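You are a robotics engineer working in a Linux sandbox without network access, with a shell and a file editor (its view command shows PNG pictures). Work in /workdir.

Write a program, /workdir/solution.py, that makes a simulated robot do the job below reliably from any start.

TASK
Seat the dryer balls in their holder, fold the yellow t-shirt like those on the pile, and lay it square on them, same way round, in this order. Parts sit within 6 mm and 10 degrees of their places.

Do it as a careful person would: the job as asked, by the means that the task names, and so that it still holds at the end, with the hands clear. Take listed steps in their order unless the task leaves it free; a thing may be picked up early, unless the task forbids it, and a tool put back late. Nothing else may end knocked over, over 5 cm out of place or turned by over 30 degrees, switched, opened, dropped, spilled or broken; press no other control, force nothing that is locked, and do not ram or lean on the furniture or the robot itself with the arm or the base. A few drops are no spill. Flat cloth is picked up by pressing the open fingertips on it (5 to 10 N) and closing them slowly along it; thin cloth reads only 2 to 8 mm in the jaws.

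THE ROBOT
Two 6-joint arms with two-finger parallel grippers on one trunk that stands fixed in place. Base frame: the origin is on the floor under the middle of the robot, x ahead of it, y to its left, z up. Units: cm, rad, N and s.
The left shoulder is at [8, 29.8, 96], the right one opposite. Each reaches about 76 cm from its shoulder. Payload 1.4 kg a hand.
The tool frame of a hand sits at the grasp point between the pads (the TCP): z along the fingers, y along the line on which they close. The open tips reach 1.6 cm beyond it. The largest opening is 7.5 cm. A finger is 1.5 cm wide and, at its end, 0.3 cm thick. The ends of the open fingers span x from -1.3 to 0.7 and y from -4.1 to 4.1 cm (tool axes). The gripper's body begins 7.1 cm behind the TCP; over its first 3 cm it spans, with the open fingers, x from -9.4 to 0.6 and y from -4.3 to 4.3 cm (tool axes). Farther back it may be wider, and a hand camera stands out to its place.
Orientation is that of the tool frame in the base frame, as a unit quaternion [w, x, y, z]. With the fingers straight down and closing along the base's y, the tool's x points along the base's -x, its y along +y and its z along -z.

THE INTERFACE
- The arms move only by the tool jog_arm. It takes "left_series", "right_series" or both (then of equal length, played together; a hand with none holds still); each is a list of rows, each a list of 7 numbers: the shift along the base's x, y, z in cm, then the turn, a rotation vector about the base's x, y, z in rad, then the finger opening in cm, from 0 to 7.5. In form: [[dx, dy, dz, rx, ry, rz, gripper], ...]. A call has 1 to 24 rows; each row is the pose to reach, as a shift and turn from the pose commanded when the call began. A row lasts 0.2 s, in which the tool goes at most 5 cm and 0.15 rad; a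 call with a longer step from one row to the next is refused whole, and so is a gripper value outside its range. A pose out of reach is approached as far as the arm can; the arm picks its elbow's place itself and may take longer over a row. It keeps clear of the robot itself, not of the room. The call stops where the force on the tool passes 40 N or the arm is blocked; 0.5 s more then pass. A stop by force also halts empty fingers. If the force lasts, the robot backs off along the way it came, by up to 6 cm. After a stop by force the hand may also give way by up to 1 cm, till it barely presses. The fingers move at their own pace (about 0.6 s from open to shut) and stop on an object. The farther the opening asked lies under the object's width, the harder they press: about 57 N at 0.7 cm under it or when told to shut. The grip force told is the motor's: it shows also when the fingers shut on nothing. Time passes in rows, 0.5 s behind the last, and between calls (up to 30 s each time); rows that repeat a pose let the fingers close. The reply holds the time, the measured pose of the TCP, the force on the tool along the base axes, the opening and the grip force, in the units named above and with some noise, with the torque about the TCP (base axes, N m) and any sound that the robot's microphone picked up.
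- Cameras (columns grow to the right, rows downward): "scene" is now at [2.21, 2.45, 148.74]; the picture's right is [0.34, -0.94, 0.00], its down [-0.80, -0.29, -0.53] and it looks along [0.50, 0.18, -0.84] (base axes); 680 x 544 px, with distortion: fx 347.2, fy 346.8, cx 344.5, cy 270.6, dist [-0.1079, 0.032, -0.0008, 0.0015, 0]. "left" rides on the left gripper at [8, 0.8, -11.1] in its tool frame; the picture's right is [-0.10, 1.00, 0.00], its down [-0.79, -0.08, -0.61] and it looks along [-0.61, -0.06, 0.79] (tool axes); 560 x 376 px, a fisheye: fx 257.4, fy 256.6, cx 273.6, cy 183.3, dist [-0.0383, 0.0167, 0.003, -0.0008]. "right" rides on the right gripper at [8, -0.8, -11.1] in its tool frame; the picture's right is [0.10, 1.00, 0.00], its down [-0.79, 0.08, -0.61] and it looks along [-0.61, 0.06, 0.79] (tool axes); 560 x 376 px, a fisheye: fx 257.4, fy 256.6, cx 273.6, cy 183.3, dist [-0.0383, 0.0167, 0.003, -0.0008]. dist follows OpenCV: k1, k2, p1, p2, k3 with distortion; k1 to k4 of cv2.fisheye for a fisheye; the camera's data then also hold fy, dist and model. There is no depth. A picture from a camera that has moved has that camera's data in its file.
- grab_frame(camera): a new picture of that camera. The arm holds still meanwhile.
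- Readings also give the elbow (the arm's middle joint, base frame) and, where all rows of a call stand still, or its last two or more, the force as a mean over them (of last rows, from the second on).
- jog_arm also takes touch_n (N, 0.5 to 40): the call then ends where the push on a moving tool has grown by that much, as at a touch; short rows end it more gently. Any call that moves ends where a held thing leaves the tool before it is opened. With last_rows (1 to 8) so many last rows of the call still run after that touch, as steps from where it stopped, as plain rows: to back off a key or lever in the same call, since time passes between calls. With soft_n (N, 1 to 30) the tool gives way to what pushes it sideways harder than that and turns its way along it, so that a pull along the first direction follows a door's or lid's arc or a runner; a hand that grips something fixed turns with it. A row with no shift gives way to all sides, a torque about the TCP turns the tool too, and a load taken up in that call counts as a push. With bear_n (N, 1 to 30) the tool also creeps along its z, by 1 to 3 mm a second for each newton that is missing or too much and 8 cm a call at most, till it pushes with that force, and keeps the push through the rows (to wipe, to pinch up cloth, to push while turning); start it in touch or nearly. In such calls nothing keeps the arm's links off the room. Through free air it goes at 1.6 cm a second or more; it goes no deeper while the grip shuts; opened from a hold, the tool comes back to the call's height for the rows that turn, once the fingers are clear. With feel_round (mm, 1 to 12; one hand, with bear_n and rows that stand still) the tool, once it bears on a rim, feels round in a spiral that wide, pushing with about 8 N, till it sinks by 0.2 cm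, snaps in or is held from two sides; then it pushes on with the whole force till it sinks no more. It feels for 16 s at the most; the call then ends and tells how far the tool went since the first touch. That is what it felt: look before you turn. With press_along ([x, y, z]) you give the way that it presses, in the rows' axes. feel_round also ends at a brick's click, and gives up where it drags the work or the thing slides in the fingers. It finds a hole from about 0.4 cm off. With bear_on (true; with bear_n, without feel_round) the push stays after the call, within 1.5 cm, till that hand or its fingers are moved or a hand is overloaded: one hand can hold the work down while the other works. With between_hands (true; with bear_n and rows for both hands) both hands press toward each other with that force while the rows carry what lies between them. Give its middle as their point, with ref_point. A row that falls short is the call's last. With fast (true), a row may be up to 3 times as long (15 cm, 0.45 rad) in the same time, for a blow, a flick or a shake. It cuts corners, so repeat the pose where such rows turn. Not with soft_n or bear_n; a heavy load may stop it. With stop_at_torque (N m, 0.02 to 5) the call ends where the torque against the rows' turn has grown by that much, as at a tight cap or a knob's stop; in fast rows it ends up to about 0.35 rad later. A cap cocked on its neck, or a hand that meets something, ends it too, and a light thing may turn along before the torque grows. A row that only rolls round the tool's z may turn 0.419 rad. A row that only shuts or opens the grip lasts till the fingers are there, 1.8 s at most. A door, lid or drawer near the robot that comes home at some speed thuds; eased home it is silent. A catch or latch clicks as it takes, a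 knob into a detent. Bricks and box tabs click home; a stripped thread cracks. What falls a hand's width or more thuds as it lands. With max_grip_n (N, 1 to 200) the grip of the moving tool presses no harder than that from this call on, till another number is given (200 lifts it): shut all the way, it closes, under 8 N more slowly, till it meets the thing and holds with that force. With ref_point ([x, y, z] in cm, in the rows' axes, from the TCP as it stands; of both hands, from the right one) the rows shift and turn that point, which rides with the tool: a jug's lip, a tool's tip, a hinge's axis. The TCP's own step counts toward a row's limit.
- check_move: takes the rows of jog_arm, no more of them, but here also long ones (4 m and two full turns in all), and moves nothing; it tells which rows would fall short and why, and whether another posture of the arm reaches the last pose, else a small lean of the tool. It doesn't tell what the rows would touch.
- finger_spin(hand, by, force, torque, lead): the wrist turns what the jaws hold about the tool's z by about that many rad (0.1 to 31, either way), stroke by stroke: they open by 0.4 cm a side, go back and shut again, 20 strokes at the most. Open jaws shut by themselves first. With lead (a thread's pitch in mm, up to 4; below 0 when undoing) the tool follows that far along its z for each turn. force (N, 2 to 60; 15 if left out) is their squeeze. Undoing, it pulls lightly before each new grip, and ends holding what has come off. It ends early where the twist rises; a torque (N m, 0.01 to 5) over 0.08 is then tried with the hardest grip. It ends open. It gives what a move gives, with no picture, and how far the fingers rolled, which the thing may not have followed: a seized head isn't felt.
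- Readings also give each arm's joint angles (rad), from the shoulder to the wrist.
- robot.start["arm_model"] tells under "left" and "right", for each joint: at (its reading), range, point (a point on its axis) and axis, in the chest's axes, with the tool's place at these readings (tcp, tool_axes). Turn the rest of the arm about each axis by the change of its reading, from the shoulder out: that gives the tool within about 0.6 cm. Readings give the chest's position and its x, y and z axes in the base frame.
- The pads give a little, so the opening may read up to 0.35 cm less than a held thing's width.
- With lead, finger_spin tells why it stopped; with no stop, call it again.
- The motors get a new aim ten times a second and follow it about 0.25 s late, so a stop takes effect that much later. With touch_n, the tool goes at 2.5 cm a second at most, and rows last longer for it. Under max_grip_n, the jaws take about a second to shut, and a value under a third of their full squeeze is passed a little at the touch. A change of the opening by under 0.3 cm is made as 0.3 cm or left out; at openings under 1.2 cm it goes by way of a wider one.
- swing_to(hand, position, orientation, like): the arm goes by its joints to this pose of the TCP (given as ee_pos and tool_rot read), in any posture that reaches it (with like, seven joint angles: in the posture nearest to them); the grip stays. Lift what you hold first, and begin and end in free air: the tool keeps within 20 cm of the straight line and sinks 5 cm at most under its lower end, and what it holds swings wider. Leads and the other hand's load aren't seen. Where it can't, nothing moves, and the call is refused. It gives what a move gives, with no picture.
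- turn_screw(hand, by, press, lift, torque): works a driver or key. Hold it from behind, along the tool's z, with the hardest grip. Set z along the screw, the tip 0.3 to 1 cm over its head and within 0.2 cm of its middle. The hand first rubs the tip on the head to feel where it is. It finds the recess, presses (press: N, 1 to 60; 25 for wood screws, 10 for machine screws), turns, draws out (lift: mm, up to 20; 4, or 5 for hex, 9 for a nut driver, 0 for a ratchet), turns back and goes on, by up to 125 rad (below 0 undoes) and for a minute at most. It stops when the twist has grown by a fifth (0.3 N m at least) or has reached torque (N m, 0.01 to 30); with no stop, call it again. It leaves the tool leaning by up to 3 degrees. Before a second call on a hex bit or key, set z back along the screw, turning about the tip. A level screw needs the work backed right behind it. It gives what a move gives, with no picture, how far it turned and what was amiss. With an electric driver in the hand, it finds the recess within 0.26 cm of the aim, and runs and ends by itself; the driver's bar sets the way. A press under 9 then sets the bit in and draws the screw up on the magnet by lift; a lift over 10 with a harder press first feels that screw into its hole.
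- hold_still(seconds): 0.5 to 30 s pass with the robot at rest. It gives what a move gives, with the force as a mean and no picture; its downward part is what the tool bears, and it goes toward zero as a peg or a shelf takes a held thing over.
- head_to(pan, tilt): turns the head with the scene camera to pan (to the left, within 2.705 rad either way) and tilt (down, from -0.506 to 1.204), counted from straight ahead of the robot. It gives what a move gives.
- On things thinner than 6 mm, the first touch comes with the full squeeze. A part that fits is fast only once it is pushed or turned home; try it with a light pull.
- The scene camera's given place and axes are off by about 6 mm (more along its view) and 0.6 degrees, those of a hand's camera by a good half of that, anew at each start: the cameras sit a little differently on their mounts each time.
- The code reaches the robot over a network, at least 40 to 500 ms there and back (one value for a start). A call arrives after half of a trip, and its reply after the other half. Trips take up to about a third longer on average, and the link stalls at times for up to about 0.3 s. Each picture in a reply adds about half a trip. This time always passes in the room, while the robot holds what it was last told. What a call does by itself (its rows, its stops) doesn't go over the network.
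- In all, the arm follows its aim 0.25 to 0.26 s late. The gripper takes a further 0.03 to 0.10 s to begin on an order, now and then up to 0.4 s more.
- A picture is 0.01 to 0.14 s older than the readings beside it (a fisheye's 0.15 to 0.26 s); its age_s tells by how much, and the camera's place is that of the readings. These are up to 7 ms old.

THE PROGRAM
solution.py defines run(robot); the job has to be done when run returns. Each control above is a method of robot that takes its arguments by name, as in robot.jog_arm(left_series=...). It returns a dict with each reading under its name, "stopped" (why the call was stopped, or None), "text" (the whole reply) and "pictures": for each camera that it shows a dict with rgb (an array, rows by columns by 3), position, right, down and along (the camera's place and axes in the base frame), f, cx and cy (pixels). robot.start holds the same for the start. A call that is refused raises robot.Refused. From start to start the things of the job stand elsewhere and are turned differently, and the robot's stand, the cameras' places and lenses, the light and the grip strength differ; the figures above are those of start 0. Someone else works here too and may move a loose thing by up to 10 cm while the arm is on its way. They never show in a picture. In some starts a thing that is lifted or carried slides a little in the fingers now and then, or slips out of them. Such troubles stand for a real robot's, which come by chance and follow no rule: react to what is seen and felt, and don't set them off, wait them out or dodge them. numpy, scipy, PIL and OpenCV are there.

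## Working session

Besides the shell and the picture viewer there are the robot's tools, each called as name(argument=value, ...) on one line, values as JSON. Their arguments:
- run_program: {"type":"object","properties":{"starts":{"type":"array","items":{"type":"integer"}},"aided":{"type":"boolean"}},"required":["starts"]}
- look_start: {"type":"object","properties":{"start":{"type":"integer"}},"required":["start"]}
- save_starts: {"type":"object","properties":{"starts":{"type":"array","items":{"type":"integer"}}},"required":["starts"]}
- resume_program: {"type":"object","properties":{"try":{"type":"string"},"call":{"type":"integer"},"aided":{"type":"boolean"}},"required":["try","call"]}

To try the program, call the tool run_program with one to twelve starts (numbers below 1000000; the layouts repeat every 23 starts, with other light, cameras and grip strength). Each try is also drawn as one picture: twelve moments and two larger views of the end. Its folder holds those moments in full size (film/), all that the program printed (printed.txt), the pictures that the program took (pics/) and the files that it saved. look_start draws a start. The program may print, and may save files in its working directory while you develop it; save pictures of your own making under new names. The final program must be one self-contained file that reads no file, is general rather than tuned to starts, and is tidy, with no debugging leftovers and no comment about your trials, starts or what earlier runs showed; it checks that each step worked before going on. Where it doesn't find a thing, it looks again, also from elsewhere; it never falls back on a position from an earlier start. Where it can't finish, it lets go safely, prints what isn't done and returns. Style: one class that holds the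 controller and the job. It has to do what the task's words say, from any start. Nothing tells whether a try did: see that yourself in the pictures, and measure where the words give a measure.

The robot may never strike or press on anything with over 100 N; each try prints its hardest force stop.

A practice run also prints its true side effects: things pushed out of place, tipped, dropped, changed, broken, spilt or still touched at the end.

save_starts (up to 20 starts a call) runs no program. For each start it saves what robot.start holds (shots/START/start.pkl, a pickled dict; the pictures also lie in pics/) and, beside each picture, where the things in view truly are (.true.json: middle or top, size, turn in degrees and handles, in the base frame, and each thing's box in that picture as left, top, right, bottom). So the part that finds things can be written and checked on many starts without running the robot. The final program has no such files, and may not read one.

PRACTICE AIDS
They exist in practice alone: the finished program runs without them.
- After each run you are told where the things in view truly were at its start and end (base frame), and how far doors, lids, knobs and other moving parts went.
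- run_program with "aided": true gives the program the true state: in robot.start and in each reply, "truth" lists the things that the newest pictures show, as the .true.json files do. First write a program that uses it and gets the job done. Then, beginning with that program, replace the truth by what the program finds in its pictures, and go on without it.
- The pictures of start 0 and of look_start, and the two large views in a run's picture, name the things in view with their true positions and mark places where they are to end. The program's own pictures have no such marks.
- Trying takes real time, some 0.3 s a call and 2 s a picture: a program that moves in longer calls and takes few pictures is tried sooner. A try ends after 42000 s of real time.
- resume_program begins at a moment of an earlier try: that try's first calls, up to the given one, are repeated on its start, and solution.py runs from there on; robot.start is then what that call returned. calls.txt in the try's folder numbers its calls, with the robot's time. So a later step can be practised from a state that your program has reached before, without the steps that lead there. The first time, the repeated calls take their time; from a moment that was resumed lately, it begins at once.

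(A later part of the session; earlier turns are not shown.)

```bash
cd /workdir && ls && cp -r src src_v14 && wc -l src/*.py && cat src/a_head.py && cat src/b_move.py
```

```text
build.py
dev
pics
runs
shots
solution.py
src
src_v1
src_v10
src_v11
src_v12
src_v13
src_v2
src_v3
src_v3b
src_v4a
src_v5
src_v6
src_v7
src_v8
src_v9
start0
  276 src/a_head.py
  332 src/b_move.py
  338 src/c_see.py
  562 src/d_job.py
 1508 total
"""Seat the dryer balls, fold the yellow t-shirt and lay it on the pile.

Lengths are in cm and angles in degrees. Things are located with the scene camera; just before a
hand takes or sets down something, its own camera tells how far its readings are off at that place.
A hand's position is that of the middle of its fingertips.
"""
import itertools
from types import SimpleNamespace
import os, time, builtins  #DBG

import cv2
import numpy as np
from scipy import ndimage
from scipy.spatial import cKDTree
from scipy.spatial.transform import Rotation as Rot

HANDS = ('left', 'right')
SIDE = {'left': 1, 'right': -1}
OTHER = {'left': 'right', 'right': 'left'}
UP = np.array([0., 0., 1.])
TIP = np.array([-0.3, 0., 1.6])  # middle of the fingertips, tool axes
DOWN = Rot.from_matrix(np.diag([-1., 1., -1.]))
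# Outer corners of the gripper's body and of its camera, from the fingertips.
BULK = np.array([[10, 0, -11.5], [-9.1, 4.3, -8.7], [-9.1, -4.3, -8.7], [0.9, 4.3, -8.7], [0.9, -4.3, -8.7]])
# Spheres round a hand that must keep off the trunk's upper corner and the upper arm.
HAND_SPHERES = np.array([[-2.8, 0, -3], [8.5, 0, -13.4], [-4.4, 0, -8.1]])
HAND_RADII, TRUNK_CORNER, UPPER_ARM = (7.9, 4.2, 9.5), (14.3, 41, 84.3), (10.3, 30)
# Radii round the points that posture gives along an arm, which must keep off the other arm's.
ARM_RADII = np.array([8.2, 5.9, 4.8, 5.6, 4, 6.8, 5, 1.5, 3.9])
JOINT_RANGES = np.array([[-2.58, 3.01], [-1.53, 2.05], [0.035, 3.05],
                         [-1.535, 1.535], [0.035, 3.10], [-2.059, 2.059]])
HEAD_TILT = 0.95
# How far below a touch to aim for a press of some 6 N, by the distance from the shoulder.
PRESS_DEPTH = ((32, 46, 58, 63), (1.0, 1.5, 2.6, 3.1))
DROOP = ((46, 62), (0.3, 1.2))  # how far the fingertips hang below their reading, likewise

TABLE, TABLE_DEPTH = 74.0, 52.0
BALL_RADIUS, BALL_Z, SEATED_Z = 2.42, TABLE + 2.35, TABLE + 2.9
HOLDER_HALF, HOLDER_TOP = (10.0, 3.6), TABLE + 2.1
CUPS, CUP_RADIUS = np.array([[-6.4, 0], [0, 0], [6.4, 0]]), 2.55
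BALL_GRIP, BALL_TO_TIP = 4.0, np.array([0, 0, 0.9])
PILE_TOP = TABLE + 4.1
# Half the outline of a folded shirt, from the collar round to the fold.
FOLDED_OUTLINE = [(8.9, 0), (9.3, 4.4), (8.3, 6), (7.2, 8), (5.8, 8.7), (2, 8.6), (-3, 8.2),
                  (-7.8, 8.2), (-8.8, 6.8), (-9.4, 3), (-9.6, 0)]
# A spread shirt's outline without the sleeve: along the hem and one side, and from shoulder to neck.
BODY_OUTLINE = [(0, -7), (0, 13.5), (20, 14)], [(32.5, 13), (37.3, 5), (36.3, 2), (36.3, -2), (37.3, -5)]
SHIRT_WIDTH, SHIRT_LENGTH, SHIRT_AREA = 28.0, 37.5, 1095.0
HEM_LINE, SLEEVE_LINE = 8.1, 8.7  # from the shirt's middle to a side's fold, at either end
DRAWBAR = 11.0  # from the hand to where a half-lifted folded shirt drags
np.set_printoptions(precision=1, suppress=True, linewidth=170)  #DBG
_log = open('log.txt', 'a') if '_start' in os.getcwd() else None  #DBG
START = int(os.getcwd().split('_start')[1]) if '_start' in os.getcwd() else 0  #DBG
def note(*a): builtins.print(*[round(float(x), 2) if isinstance(x, (float, np.floating)) else x for x in a], file=_log, flush=True)  #DBG


def vec(*values):
    return np.array(values, float)


def at(point, z):
    return vec(point[0], point[1], z)


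def level(points, z):
    """Points of the plane, raised to the height z."""
    return np.concatenate([points, np.broadcast_to(z, points.shape[:-1])[..., None]], -1)


def norm(v):
    return np.linalg.norm(v, axis=-1)


def unit(v):
    return v / np.maximum(norm(v), 1e-9)[..., None]


def perp(u):
    return vec(-u[1], u[0])


def heading(u):
    return np.degrees(np.arctan2(u[1], u[0]))


def toward(angle):
    return vec(np.cos(np.radians(angle)), np.sin(np.radians(angle)))


def wrap(angle):
    return (angle + 180) % 360 - 180


def grid(half, step):
    """Offsets that fill a square, one a row."""
    line = np.arange(-half, half + step / 2, step)
    return np.stack(np.meshgrid(line, line), -1).reshape(-1, 2)


def placed(points, centre, yaw):
    """Points given along and across a thing, in the base frame."""
    u = toward(yaw)
    return centre + np.asarray(points, float) @ np.array([u, perp(u)])


def along_line(corners):
    """Points about 1 cm apart along a line of corners, and the direction of the line at each."""
    points, directions = [], []
    for a, b in zip(np.array(corners, float), np.array(corners[1:], float)):
        count = int(np.ceil(norm(b - a)))
        points += [a + (b - a) * (k + 0.5) / count for k in range(count)]
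        directions += [unit(b - a)] * count
    return np.array(points), np.array(directions)


def arc(start, end, height, angles):
    """Places between start and end, with their heights, on a bow that rises that high."""
    middle, radius = (start + end) / 2, (start - end) / 2
    return [(middle + radius * toward(t)[0], 0.8 + (height - 0.8) * toward(t)[1]) for t in angles]


def about_z(angle):
    return Rot.from_euler('z', angle, degrees=True)


def leaning(tilt, direction):
    """The turn that swings a hanging tool's tips out in the given direction."""
    return Rot.from_rotvec(at(-perp(toward(direction)), 0) * np.radians(tilt))


def orient(yaw, tilt=0.0):
    """Fingers down, closing across the direction yaw and tilted out along it."""
    return leaning(tilt, yaw) * about_z(yaw) * DOWN


def tilt_of(rot):
    return np.degrees(np.arccos(np.clip(-rot.apply(UP)[2], -1, 1)))


def shoulder(hand):
    return vec(6, 30 * SIDE[hand], 96)


def azimuth(hand, point):
    return heading(point[:2] - shoulder(hand)[:2])


def distance(hand, points):
    return norm(points[..., :2] - shoulder(hand)[:2])


def posture(hand, tip, rot):
    """The arm's margin to its limits (below zero: out of reach) and points along its body."""
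    upper, fore = 26.4, 25.224
    axes, side, origin = rot.as_matrix(), SIDE[hand], shoulder(hand)
    wrist = tip - axes @ (TIP + vec(4.4, 0, 16.63)) - origin
    out = unit(at(wrist, 0))
    across, z = at(perp(out), 0), axes[:, 2]
    pitch = np.arctan2(-z[2], z @ out)
    pitch += 2 * np.pi * (pitch < -2.0)
    radius, height = wrist @ out - 2 - 7.4 * np.cos(pitch), wrist[2] + 7.4 * np.sin(pitch)
    span = np.hypot(radius, height)
    if span > upper + fore - 0.05:
        return -1, None
    bend = np.arccos(np.clip((span ** 2 - upper ** 2 - fore ** 2) / (2 * upper * fore), -1, 1))
    lift = np.arctan2(radius, height) - np.arctan2(fore * np.sin(bend), upper + fore * np.cos(bend))
    zero = np.cross(across, UP * np.sin(pitch) - out * np.cos(pitch))
    joints = vec(-side * np.arctan2(out[1], out[0]), lift, bend + 0.2402,
                 pitch - lift - bend - 0.2402 + np.pi / 2,
                 np.pi / 2 + side * np.arcsin(np.clip(z @ across, -1, 1)),
                 -side * np.arctan2(np.cross(zero, -axes[:, 0]) @ z, -zero @ axes[:, 0]))
    margin = min(np.min(joints - JOINT_RANGES[:, 0]), np.min(JOINT_RANGES[:, 1] - joints),
                 (upper + fore - span) / 25)
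    elbow = origin + out * (2 + upper * np.sin(lift)) + UP * upper * np.cos(lift)
    forearm = origin + out * (2 + radius) + UP * height - elbow
    body = [elbow + forearm * k for k in (0, 0.25, 0.5, 0.75, 1)]
    body += [tip + axes @ k for k in ([-4.5, 0, -17.5], [-3, 0, -10], [8, 0, -12], [0, 0, -3])]
    return margin, np.array(body)


def trunk_gap(tip, rot):
    """How far a hand stays from the robot's trunk and upper arms."""
    centres = abs(tip + rot.apply(HAND_SPHERES))
    gaps = np.minimum(norm(np.maximum(centres - TRUNK_CORNER, 0)), norm(centres[:, :2] - UPPER_ARM))
    return np.min(gaps - HAND_RADII)


def within_reach(hand, tip, rot):
    """The orientation, tilted away from the shoulder as little as reach needs; else None."""
    best, found = 0.03, None
    for tilt in range(0, 110, 3):
        tilted = leaning(tilt, azimuth(hand, tip)) * rot
        margin = posture(hand, tip, tilted)[0]
        if margin > 0.1:
            return tilted
        if margin > best + 0.004:
            best, found = margin, tilted
    return found


def towing_path(start, first, goal, last, allowed):
    """Points and headings for a hand that tows a thing, turning it from heading first to last.

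    The thing's tail follows a curve, which is flattened till the hand keeps to the points allowed to it.
    """
    t, begin = np.linspace(0, 1, 400)[:, None], start - DRAWBAR * toward(first)
    for slack, bend in itertools.product((4, 10, 16, 22), (0.4, 0.32, 0.24)):
        end = goal - DRAWBAR * toward(last + slack)
        span = norm(end - begin)
        tail = ((1 - t) ** 3 * begin + 3 * t * (1 - t) ** 2 * (begin + 0.2 * span * toward(first))
                + 3 * t * t * (1 - t) * (end - bend * span * toward(last + slack)) + t ** 3 * end)
        ahead = unit(np.gradient(tail, axis=0))
        points = tail + DRAWBAR * ahead
        if allowed(points).all():
            break
    gone = np.r_[0, np.cumsum(norm(np.diff(points, axis=0)))]
    picks = np.searchsorted(gone, np.linspace(0, gone[-1] - 1e-6, 11))
    note('  tow bend', slack, bend, 'ok', allowed(points).all(), 'len', gone[-1], 'max x', points[:, 0].max(), 'r', distance('right', points).max())  #DBG
    return points[picks], heading(ahead[picks].T), gone[picks]


def project(picture, points):
    """Pixel positions of points in the base frame."""
    rays = np.asarray(points, float) - picture['position']
    x, y, z = (rays @ picture[axis] for axis in ('right', 'down', 'along'))
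    k = picture['dist']
    if picture['model'] == 'fisheye':
        radius = np.maximum(np.hypot(x, y), 1e-9)
        angle = np.arctan2(radius, z)
        scale = angle * np.polyval([k[3], k[2], k[1], k[0], 1], angle ** 2) / radius
        u, v = x * scale, y * scale
    else:
        x, y = x / np.maximum(z, 1e-3), y / np.maximum(z, 1e-3)
        r2 = x * x + y * y
        scale = np.polyval([k[4], k[1], k[0], 1], r2)
        u = x * scale + 2 * k[2] * x * y + k[3] * (r2 + 2 * x * x)
        v = y * scale + k[2] * (r2 + 2 * y * y) + 2 * k[3] * x * y
    return np.stack([u * picture['f'] + picture['cx'], v * picture['fy'] + picture['cy']], -1)


def sample(picture, layer, points):
    """What a layer of the picture holds where the points appear; NaN outside the picture."""
    pixels = project(picture, points)
    flat = pixels.reshape(-1, 2).astype(np.float32)
    padded = np.resize(flat, (len(flat) // 1000 + 1, 1000, 2))
    values = cv2.remap(picture[layer], padded, None, cv2.INTER_LINEAR, borderValue=(np.nan,) * 4)
    depth = picture[layer].shape[2:]
    return values.reshape(-1, *depth)[:len(flat)].reshape(*pixels.shape[:-1], *depth)


def develop(picture, hidden=None):
    """Adds colour layers, taken relative to the table's grey so that the light drops out."""
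    log = np.log(cv2.GaussianBlur(picture['rgb'].astype(np.float32), (0, 0), 0.6) + 6)
    colour = np.dstack([log[..., 0] - log[..., 1], log[..., 1] - log[..., 2], log[..., 1]])
    grey = (abs(colour[..., 0] - 0.1) < 0.35) & (abs(colour[..., 1] - 0.1) < 0.4)
    if grey.any():
        grey &= colour[..., 2] >= np.percentile(colour[..., 2][grey], 60)
        colour -= np.median(colour[grey], 0)
    red, yellow, _ = np.moveaxis(colour, -1, 0)
    layers = {
        'colour': colour,
        'yellow': (yellow > 0.4) & (red < 0.65 * yellow) & (red > -0.1),
        'wood': np.clip((red - 0.06) / 0.16, 0, 1) * (yellow < 1.5 * red) * (yellow > 0.35 * red),
        'red': np.clip((red - 0.15) / 0.4, 0, 1) * (yellow < 0.4 * red)}
    for name, layer in layers.items():
        layers[name] = layer.astype(np.float32)
        if hidden is not None:
            layers[name][hidden] = np.nan
    return {**picture, **layers}


def from_above(picture, layer, low, high, z, step):
    """A layer redrawn as seen from above on the level z, and the place of each of its cells."""
    xy = np.stack(np.meshgrid(np.arange(low[0], high[0], step), np.arange(low[1], high[1], step),
                              indexing='ij'), -1)
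    return sample(picture, layer, level(xy, z)), xy

class LaundryJob:
    """The robot's controller and the job it does."""

    def __init__(self, robot):
        self.robot, self.now = robot, robot.start
        self.aim = {hand: (self.tip(hand), self.rot(hand), min(self.opening(hand), 7.5)) for hand in HANDS}
        self.sag = {hand: np.zeros(3) for hand in HANDS}  # reading less command
        self.shift = {}  # for each hand: reading less place in the scene picture
        self.wide = set()  # hands that rest far out to the side
        self.obstacles = np.empty((0, 3))
        self.scene = self.edge = self.holder = self.pile = self.shirt = self.lane = self.hem = self.front = None
        self.t0 = time.time()  #DBG

    # ------------------------------------------------------------------ moving

    def rot(self, hand):
        return Rot.from_quat(np.roll(self.now[hand + '_tool_rot'], -1))

    def tip(self, hand):
        return self.now[hand + '_ee_pos'] + self.rot(hand).apply(TIP)

    def opening(self, hand):
        return self.now[hand + '_opening']

    def shift_of(self, hand):
        """The hand's known offset from the scene picture, or else the other hand's."""
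        return self.shift.get(hand, next(iter(self.shift.values()), np.zeros(2)))

    def learn_shift(self, hand, seen):
        self.shift[hand] = 0.4 * self.shift.get(hand, seen) + 0.6 * seen

    def series(self, poses):
        """The rows of jog_arm for each hand's poses."""
        rows = {hand + '_series': [] for hand in poses}
        for hand, path in poses.items():
            origin, turn = self.aim[hand][0] - self.aim[hand][1].apply(TIP), np.zeros(3)
            for tip, rot, grip in path:
                short = (rot * self.aim[hand][1].inv()).as_rotvec()
                turn = min(short, short - 2 * np.pi * unit(short), key=lambda way: norm(way - turn))
                rows[hand + '_series'].append(np.r_[tip - rot.apply(TIP) - origin, turn, grip].tolist())
        return rows

    def steps(self, paths, speed):
        """The way points, cut into steps that fit a row and keep the hands in time."""
        poses = {hand: [self.aim[hand]] for hand in paths}
        for stage in zip(*paths.values()):
            legs, count = {}, 1
            for hand, (tip, rot, grip, *pace) in zip(paths, stage):
                start = poses[hand][-1]
                way = np.zeros(3) if tip is None else tip - self.sag[hand] - start[0]
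                turn = np.zeros(3) if rot is None else (rot * start[1].inv()).as_rotvec()
                legs[hand] = start, way, turn, start[2] if grip is None else grip
                count = max(count, int(np.ceil(max(norm(way) / min(speed, *pace, 4.7), norm(turn) / 0.14))))
            for hand, (start, way, turn, grip) in legs.items():
< truncated lines 360-390 >
...d) * rot.inv()).magnitude() > 0.1:
                note('  ROT OFF', hand, (self.rot(hand) * rot.inv()).magnitude())  #DBG
                self.aim[hand] = (tip, self.rot(hand), grip)
        return True

    @staticmethod
    def pose(hand, tip, rot, opening=None, *speed):
        """A way point that is tilted further where reach needs it, and clear of the trunk."""
        tilted = within_reach(hand, tip, rot) if posture(hand, tip, rot)[0] < 0.03 else None
        rot = rot if tilted is None else tilted
        return (tip + vec(max(0, 1.3 - trunk_gap(tip, rot)), 0, 0), rot, opening, *speed)

    def travel(self, hand, tip, rot, opening=None, start=None):
        """Way points round the shoulder to a pose in the air, which keep the wrist off its stop."""
        first, last = (vec(azimuth(hand, point), distance(hand, point), point[2],
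                           *(about_z(-azimuth(hand, point)) * turned * DOWN.inv()).as_rotvec())
                       for point, turned, *_ in (start or self.aim[hand], (tip, rot)))
        points = []
        for angle, radius, z, *turn in first + np.outer([1 / 3, 2 / 3], last - first):
            between = at(shoulder(hand)[:2] + max(radius, 24) * toward(angle), max(z, min(max(first[2], last[2]), 90)))
            points.append(self.pose(hand, between, about_z(angle) * Rot.from_rotvec(turn) * DOWN))
        return points + [self.pose(hand, tip, rot, opening)]

    def park(self, *hands):
        """Lifts the hands and takes them out of the scene camera's way; one by one if they meet."""
        for group in [hands] + [[hand] for hand in hands * 2]:
            paths = {}
            for hand in group:
                rest = vec(12, 48 * SIDE[hand], 100) if hand in self.wide else vec(19, 42 * SIDE[hand], 100)
                if norm(self.tip(hand) - rest) > 4:
                    lifted = self.pose(hand, at(self.tip(hand), max(self.tip(hand)[2], 86)), self.aim[hand][1])
                    paths[hand] = [lifted] + self.travel(hand, rest, orient(azimuth(hand, rest), 9), start=lifted)
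            if paths:
                if group is not hands: note('  PARK AGAIN', group, self.tip(group[0]))  #DBG
                self.move(paths)

    def room(self, points):
        """How far the points lie from the holder and the pile."""
        return cKDTree(self.obstacles[:, :2]).query(points)[0]

    def headroom(self, tip, rot):
        """How far the gripper's body and camera stay above the table and what stands on it."""
        corners = tip + rot.apply(BULK)
        near = norm(corners[:, None, :2] - self.obstacles[:, :2]) < 3
        return np.min(corners[:, 2] - np.max(near * self.obstacles[:, 2], axis=1, initial=TABLE))

    def clear_pose(self, hand, tip, rot, *speed):
        """A way point that is in reach, raised where the gripper's bulk needs it."""
        rise = max(0, 1.2 - self.headroom(*self.pose(hand, tip, rot)[:2]))
        return self.pose(hand, tip + rise * UP, rot, None, *speed)

    def stances(self, hand, tips, yaw, turns, span):
        """Ways to hold a hand along the tips, each as cost, orientations and points on the arm.

        tips[1] is where it takes hold; turns tells how the held thing has turned at each tip.
        """
        found = []
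        airborne = bool(tips[1][2] > TABLE + 2)
        tilts = (0, 10, 20, 28, 36, 43) + (50,) * airborne
        for swing, tilt in itertools.product(range(-span, span + 1, 15), tilts):
            first = orient(yaw + swing, tilt)
            if posture(hand, tips[1], first)[0] < 0.04 or trunk_gap(tips[1], first) < 1:
                continue
            rots = [first if k == 1 else within_reach(hand, tip, turn * first)
                    for k, (tip, turn) in enumerate(zip(tips, turns))]
            if all(rot is not None for rot in rots):
                margins, bodies = zip(*(posture(hand, *pose) for pose in zip(tips, rots)))
                low = np.maximum(0, 1.2 + 0.8 * (tips[:, 2] < TABLE + 1.5) - vec(*map(self.headroom, tips, rots)))
                cost = abs(swing) + (0.01 if airborne else 0.04) * tilt ** 2
                cost += 300 * max(0, 0.1 - min(margins)) + 25 * low[1] + 20 * low.max()
                found.append((cost, rots, np.array(bodies)))
        return found

    def choose_stance(self, tips, yaws, turns, span):
        """The best orientations along each hand's tips that are in reach and keep the arms apart."""
        ranked = []
        for choice in itertools.product(*(self.stances(h, tips[h], yaws[h], turns, span) for h in tips)):
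            apart = norm(choice[0][2][:, :, None] - choice[-1][2][:, None]) - ARM_RADII[:, None] - ARM_RADII
            gap = apart.min() if len(choice) == 2 else 99
            ranked.append((sum(stance[0] for stance in choice) + 15 * max(0, 4.5 - gap), gap, choice))
        narrowest = -1
        for cost, gap, choice in sorted(ranked, key=lambda entry: entry[0]):
            if gap < narrowest:
                continue
            rots = {hand: stance[1] for hand, stance in zip(tips, choice)}
            ways = {h: self.travel(h, tips[h][0], rots[h][0])
                    + [self.pose(h, *pose) for pose in zip(tips[h][1:], rots[h][1:])] for h in tips}
            rows = self.series({h: [(*pose[:2], 4) for pose in way] for h, way in ways.items()})
            verdict = self.robot.check_move(**rows)['text']
            if 'short' not in verdict:
                note('  stance', [(round(heading(-r[1].apply([1, 0, 0]))), round(tilt_of(r[1])), round(tilt_of(r[-2]))) for r in rots.values()], 'gap', gap, 'cost', cost)  #DBG
                return rots
            note('   refused, gap', gap, 'cost', cost, verdict[:300])  #DBG
            narrowest = gap + 0.5 if len(choice) == 2 else 0
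        note('  NO STANCE', [t[1] for t in tips.values()])  #DBG
        return None

    # ------------------------------------------------------------------ handling cloth

    def plan(self, routes, yaws, turns, span):
        """Each hand's tips and orientations along its route, with a pose in the air at either end."""
        tips = {hand: np.array([route[0] + 8 * UP, *route, route[-1] + 7 * UP]) + at(self.shift_of(hand), 0)
                for hand, route in routes.items()}
        for hand, path in tips.items():
            path[:, 2] += np.interp(distance(hand, path), *DROOP)
        turns = turns or [Rot.identity()] * len(routes[next(iter(routes))])
        return tips, self.choose_stance(tips, yaws, [turns[0], *turns, turns[-1]], span)

    def touch_down(self, hands, tips, rots, width):
        """Takes the open hands to their first spots and down, until each lags behind: it touches.

        Returns where they were sent last, or None if they did not get there.
        """
        self.move({hand: self.travel(hand, tips[hand][0], rots[hand][0], width)
                   + [(tips[hand][1] + 3 * UP, rots[hand][1], width, 3.5)]
                   for hand in hands})
        if max(norm(self.tip(hand) - tips[hand][1] - 3 * UP) for hand in hands) > 4:
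            note('  NOT THERE', [self.tip(h) for h in hands])  #DBG
            return None
        targets = {hand: tips[hand][1] + (0.012 * tilt_of(rots[hand][1]) - 0.9) * UP for hand in hands}
        self.move({hand: [(target + 1.4 * UP, None, None, 1.5), (target, None, None, 0.7)]
                   for hand, target in targets.items()}, free=False)
        for _ in range(4):
            hovering = [hand for hand in targets if self.tip(hand)[2] - targets[hand][2] < 0.5]
            if not hovering:
                break
            targets.update({hand: targets[hand] - 0.8 * UP for hand in hovering})
            self.move({hand: [(targets[hand], None, None, 0.7)] for hand in hovering}, free=False)
        return targets

    def slide(self, spots, yaws, way):
        """Presses the open fingertips on the cloth at the spots, and slides it over the table."""
        tips, rots = self.plan({hand: [at(spot, TABLE), at(spot + way, TABLE)] for hand, spot in spots.items()},
                               yaws, None, 30)
        note('SLIDE', spots, way)  #DBG
        if rots and self.touch_down(spots, tips, rots, 4):
            note('  touched', [(self.tip(h), self.now[h + '_contact_force']) for h in spots])  #DBG
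            paths, goals, aims = {}, {hand: self.tip(hand) + at(way, 0) for hand in spots}, {}
            for hand, goal in goals.items():
                first, last = 0.7 * np.interp(distance(hand, tips[hand][1:3]), *PRESS_DEPTH)
                aims[hand] = goal - last * UP
                paths[hand] = [(self.tip(hand) - first * UP, None, None, 0.7), (aims[hand], rots[hand][2], None, 1.2)]
            for _ in range(3):
                self.move(paths, free=False)
                lags = {hand: at(goal - self.tip(hand), 0) for hand, goal in goals.items()}
                note('  slid', lags, [(self.now[h + '_contact_force'], round(self.tip(h)[2], 1)) for h in spots])  #DBG
                if max(map(norm, lags.values())) < 0.6:
                    break
                aims = {hand: aims[hand] + np.clip(lags[hand], -2, 2) for hand in spots}
                paths = {hand: [(aim, None, None, 1.2)] for hand, aim in aims.items()}
            self.move({hand: [(goal + 0.3 * UP, None, None, 1), (goal + 2 * UP, None, None, 1.5),
                              (goal + 7 * UP, rots[hand][3], None)] for hand, goal in goals.items()})
        self.park(*spots)

    def pinch(self, spots, tips, rots, width, firmer=0.0):
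        """Presses the open fingertips on the cloth at the spots and closes them along it.

        Returns by how much each hand had to be moved from its planned tip to get there.
        """
        targets = self.touch_down(spots, tips, rots, width)
        if targets is None:
            return {}
        paths, offsets = {}, {}
        for hand, spot in spots.items():
            seen, tilt = self.seen_shift(hand), tilt_of(rots[hand][1])
            if seen is not None and tilt < 15:
                self.learn_shift(hand, seen)
            shift, out = self.shift_of(hand), unit(rots[hand][1].apply(UP)[:2])
            if seen is not None:  # the lower the camera is, the less it tells of distance
                shift = seen - np.interp(tilt, (25, 40), (0, 1)) * ((seen - shift) @ out) * out
            goal = spot[:2] + shift + 0.6 * min(1, tilt / 20) * out
            offsets[hand] = at(goal - tips[hand][1][:2], 0.6 * np.clip(self.tip(hand)[2] - tips[hand][1][2], -1, 1))
            skid = 0.015 * tilt * toward(azimuth(hand, goal))
            touch = at(targets[hand][:2] + goal - skid - self.tip(hand)[:2], self.tip(hand)[2])
            note('  touch', hand, self.tip(hand), 'target', targets[hand], 'goal', goal, self.now[hand + '_contact_force'])  #DBG
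            pressed = touch - (np.interp(distance(hand, goal), *PRESS_DEPTH) + firmer) * UP
            paths[hand] = [(at(targets[hand], touch[2] + 1.2), None, None), (touch + 1.2 * UP, None, None, 1),
                           (touch + 0.4 * UP, None, None), (pressed + 0.3 * UP, None, None, 0.8)]
            closing = [*np.arange(width - 0.8, 1.2, -0.8), 0, 0, 0]
            paths[hand] += [(pressed - 0.2 * (k % 2) * UP, None, gap) for k, gap in enumerate(closing)]
        self.move(paths, free=False)
        for hand in spots: note('  closed', hand, self.now['t'], self.tip(hand), self.now[hand + '_contact_force'], self.opening(hand))  #DBG
        return offsets

    def holds_cloth(self, hands):
        return all(self.aim[hand][2] == 0 and 0.08 < self.opening(hand) < 2.5 for hand in hands)

    def rolled(self, rot, spot, angle):
        """The orientation rolled so that the outer finger stands lower, and no edge slips under it."""
        closing = unit(rot.apply((0, 1, 0))[:2])
        inward = max(closing, -closing, key=lambda way: self.depth_in_shirt(spot + 1.5 * way[None])[0])
        return leaning(angle, heading(inward)) * rot

    def take_hold(self, spots, tips, rots, width, roll=0):
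        """Pinches the cloth at the spots; deeper in it, firmer and more rolled where that fails.

        Returns each hand's poses along the rest of its tips, or None if the cloth was not caught.
        """
        offsets, missed = {}, spots
        for again in (0, 1):
            grips = {hand: (rots[hand][0], self.rolled(rots[hand][1], spot, roll + 6 * again))
                     for hand, spot in missed.items()}
            offsets.update(self.pinch(missed, tips, grips, width, 0.5 * again))
            missed = {hand: self.inside(spot, self.depth_in_shirt(spot[None])[0] + 0.6)
                      for hand, spot in spots.items() if not self.holds_cloth([hand])}
            if not missed:
                return {hand: list(zip(tips[hand][2:-1] + offsets[hand], rots[hand][2:-1])) for hand in spots}
            if again or not offsets:
                break
            self.move({hand: [(self.tip(hand) + 3 * UP, None, None, 1.5)] for hand in missed})
        self.release(spots)
        return None

    def grasp(self, routes, yaws, turns=None, width=3.5, span=30, roll=0):
        """Takes hold of the cloth at the start of each hand's route; returns what take_hold does."""
        tips, rots = self.plan(routes, yaws, turns, span)
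        spots = {hand: route[0][:2] for hand, route in routes.items()}
        return rots and self.take_hold(spots, tips, rots, width, roll)

    def draw(self, poses, first, last, speed, offset=(0, 0)):
        """Takes the cloth through a slice of the poses, moved by the offset; tells if it is still held."""
        paths = {hand: [self.clear_pose(hand, tip + at(offset, 0), rot) for tip, rot in path[first:last]]
                 for hand, path in poses.items()}
        for path in paths.values() if last is None else ():
            path[-1] += (0.7 * speed,)
        held = self.move(paths, speed, free=False) and self.holds_cloth(poses)
        note('  drawn', held, self.now['t'], [(self.tip(h), self.opening(h), self.now[h + '_contact_force']) for h in poses])  #DBG
        return held

    def release(self, hands, away=(0, 0), apart=0.0, brush=False):
        """Lets go of the cloth and parks the hands, which first move that way and apart.

        With brush they do so before they rise, and so unroll the end that they held.
        """
        paths = {}
        for hand in hands:
            tip, rot = self.aim[hand][0] + self.sag[hand], self.aim[hand][1]
            tip[2] = max(tip[2], self.tip(hand)[2] - 0.2)
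            aside = vec(away[0], away[1] + SIDE[hand] * apart, 0)
            if brush:
                paths[hand] = [(tip, None, 2.0)] * 3 + [self.clear_pose(hand, tip + aside, rot, 1.5)]
            else:
                paths[hand] = [(tip + 0.2 * k * UP, None, 3.0) for k in (1, 2, 3)]
            paths[hand] += [self.clear_pose(hand, tip + rise * UP + aside, rot, pace)
                            for rise, pace in ((2, 2), (7, 3.5))]
        self.move(paths)
        self.park(*hands)
```

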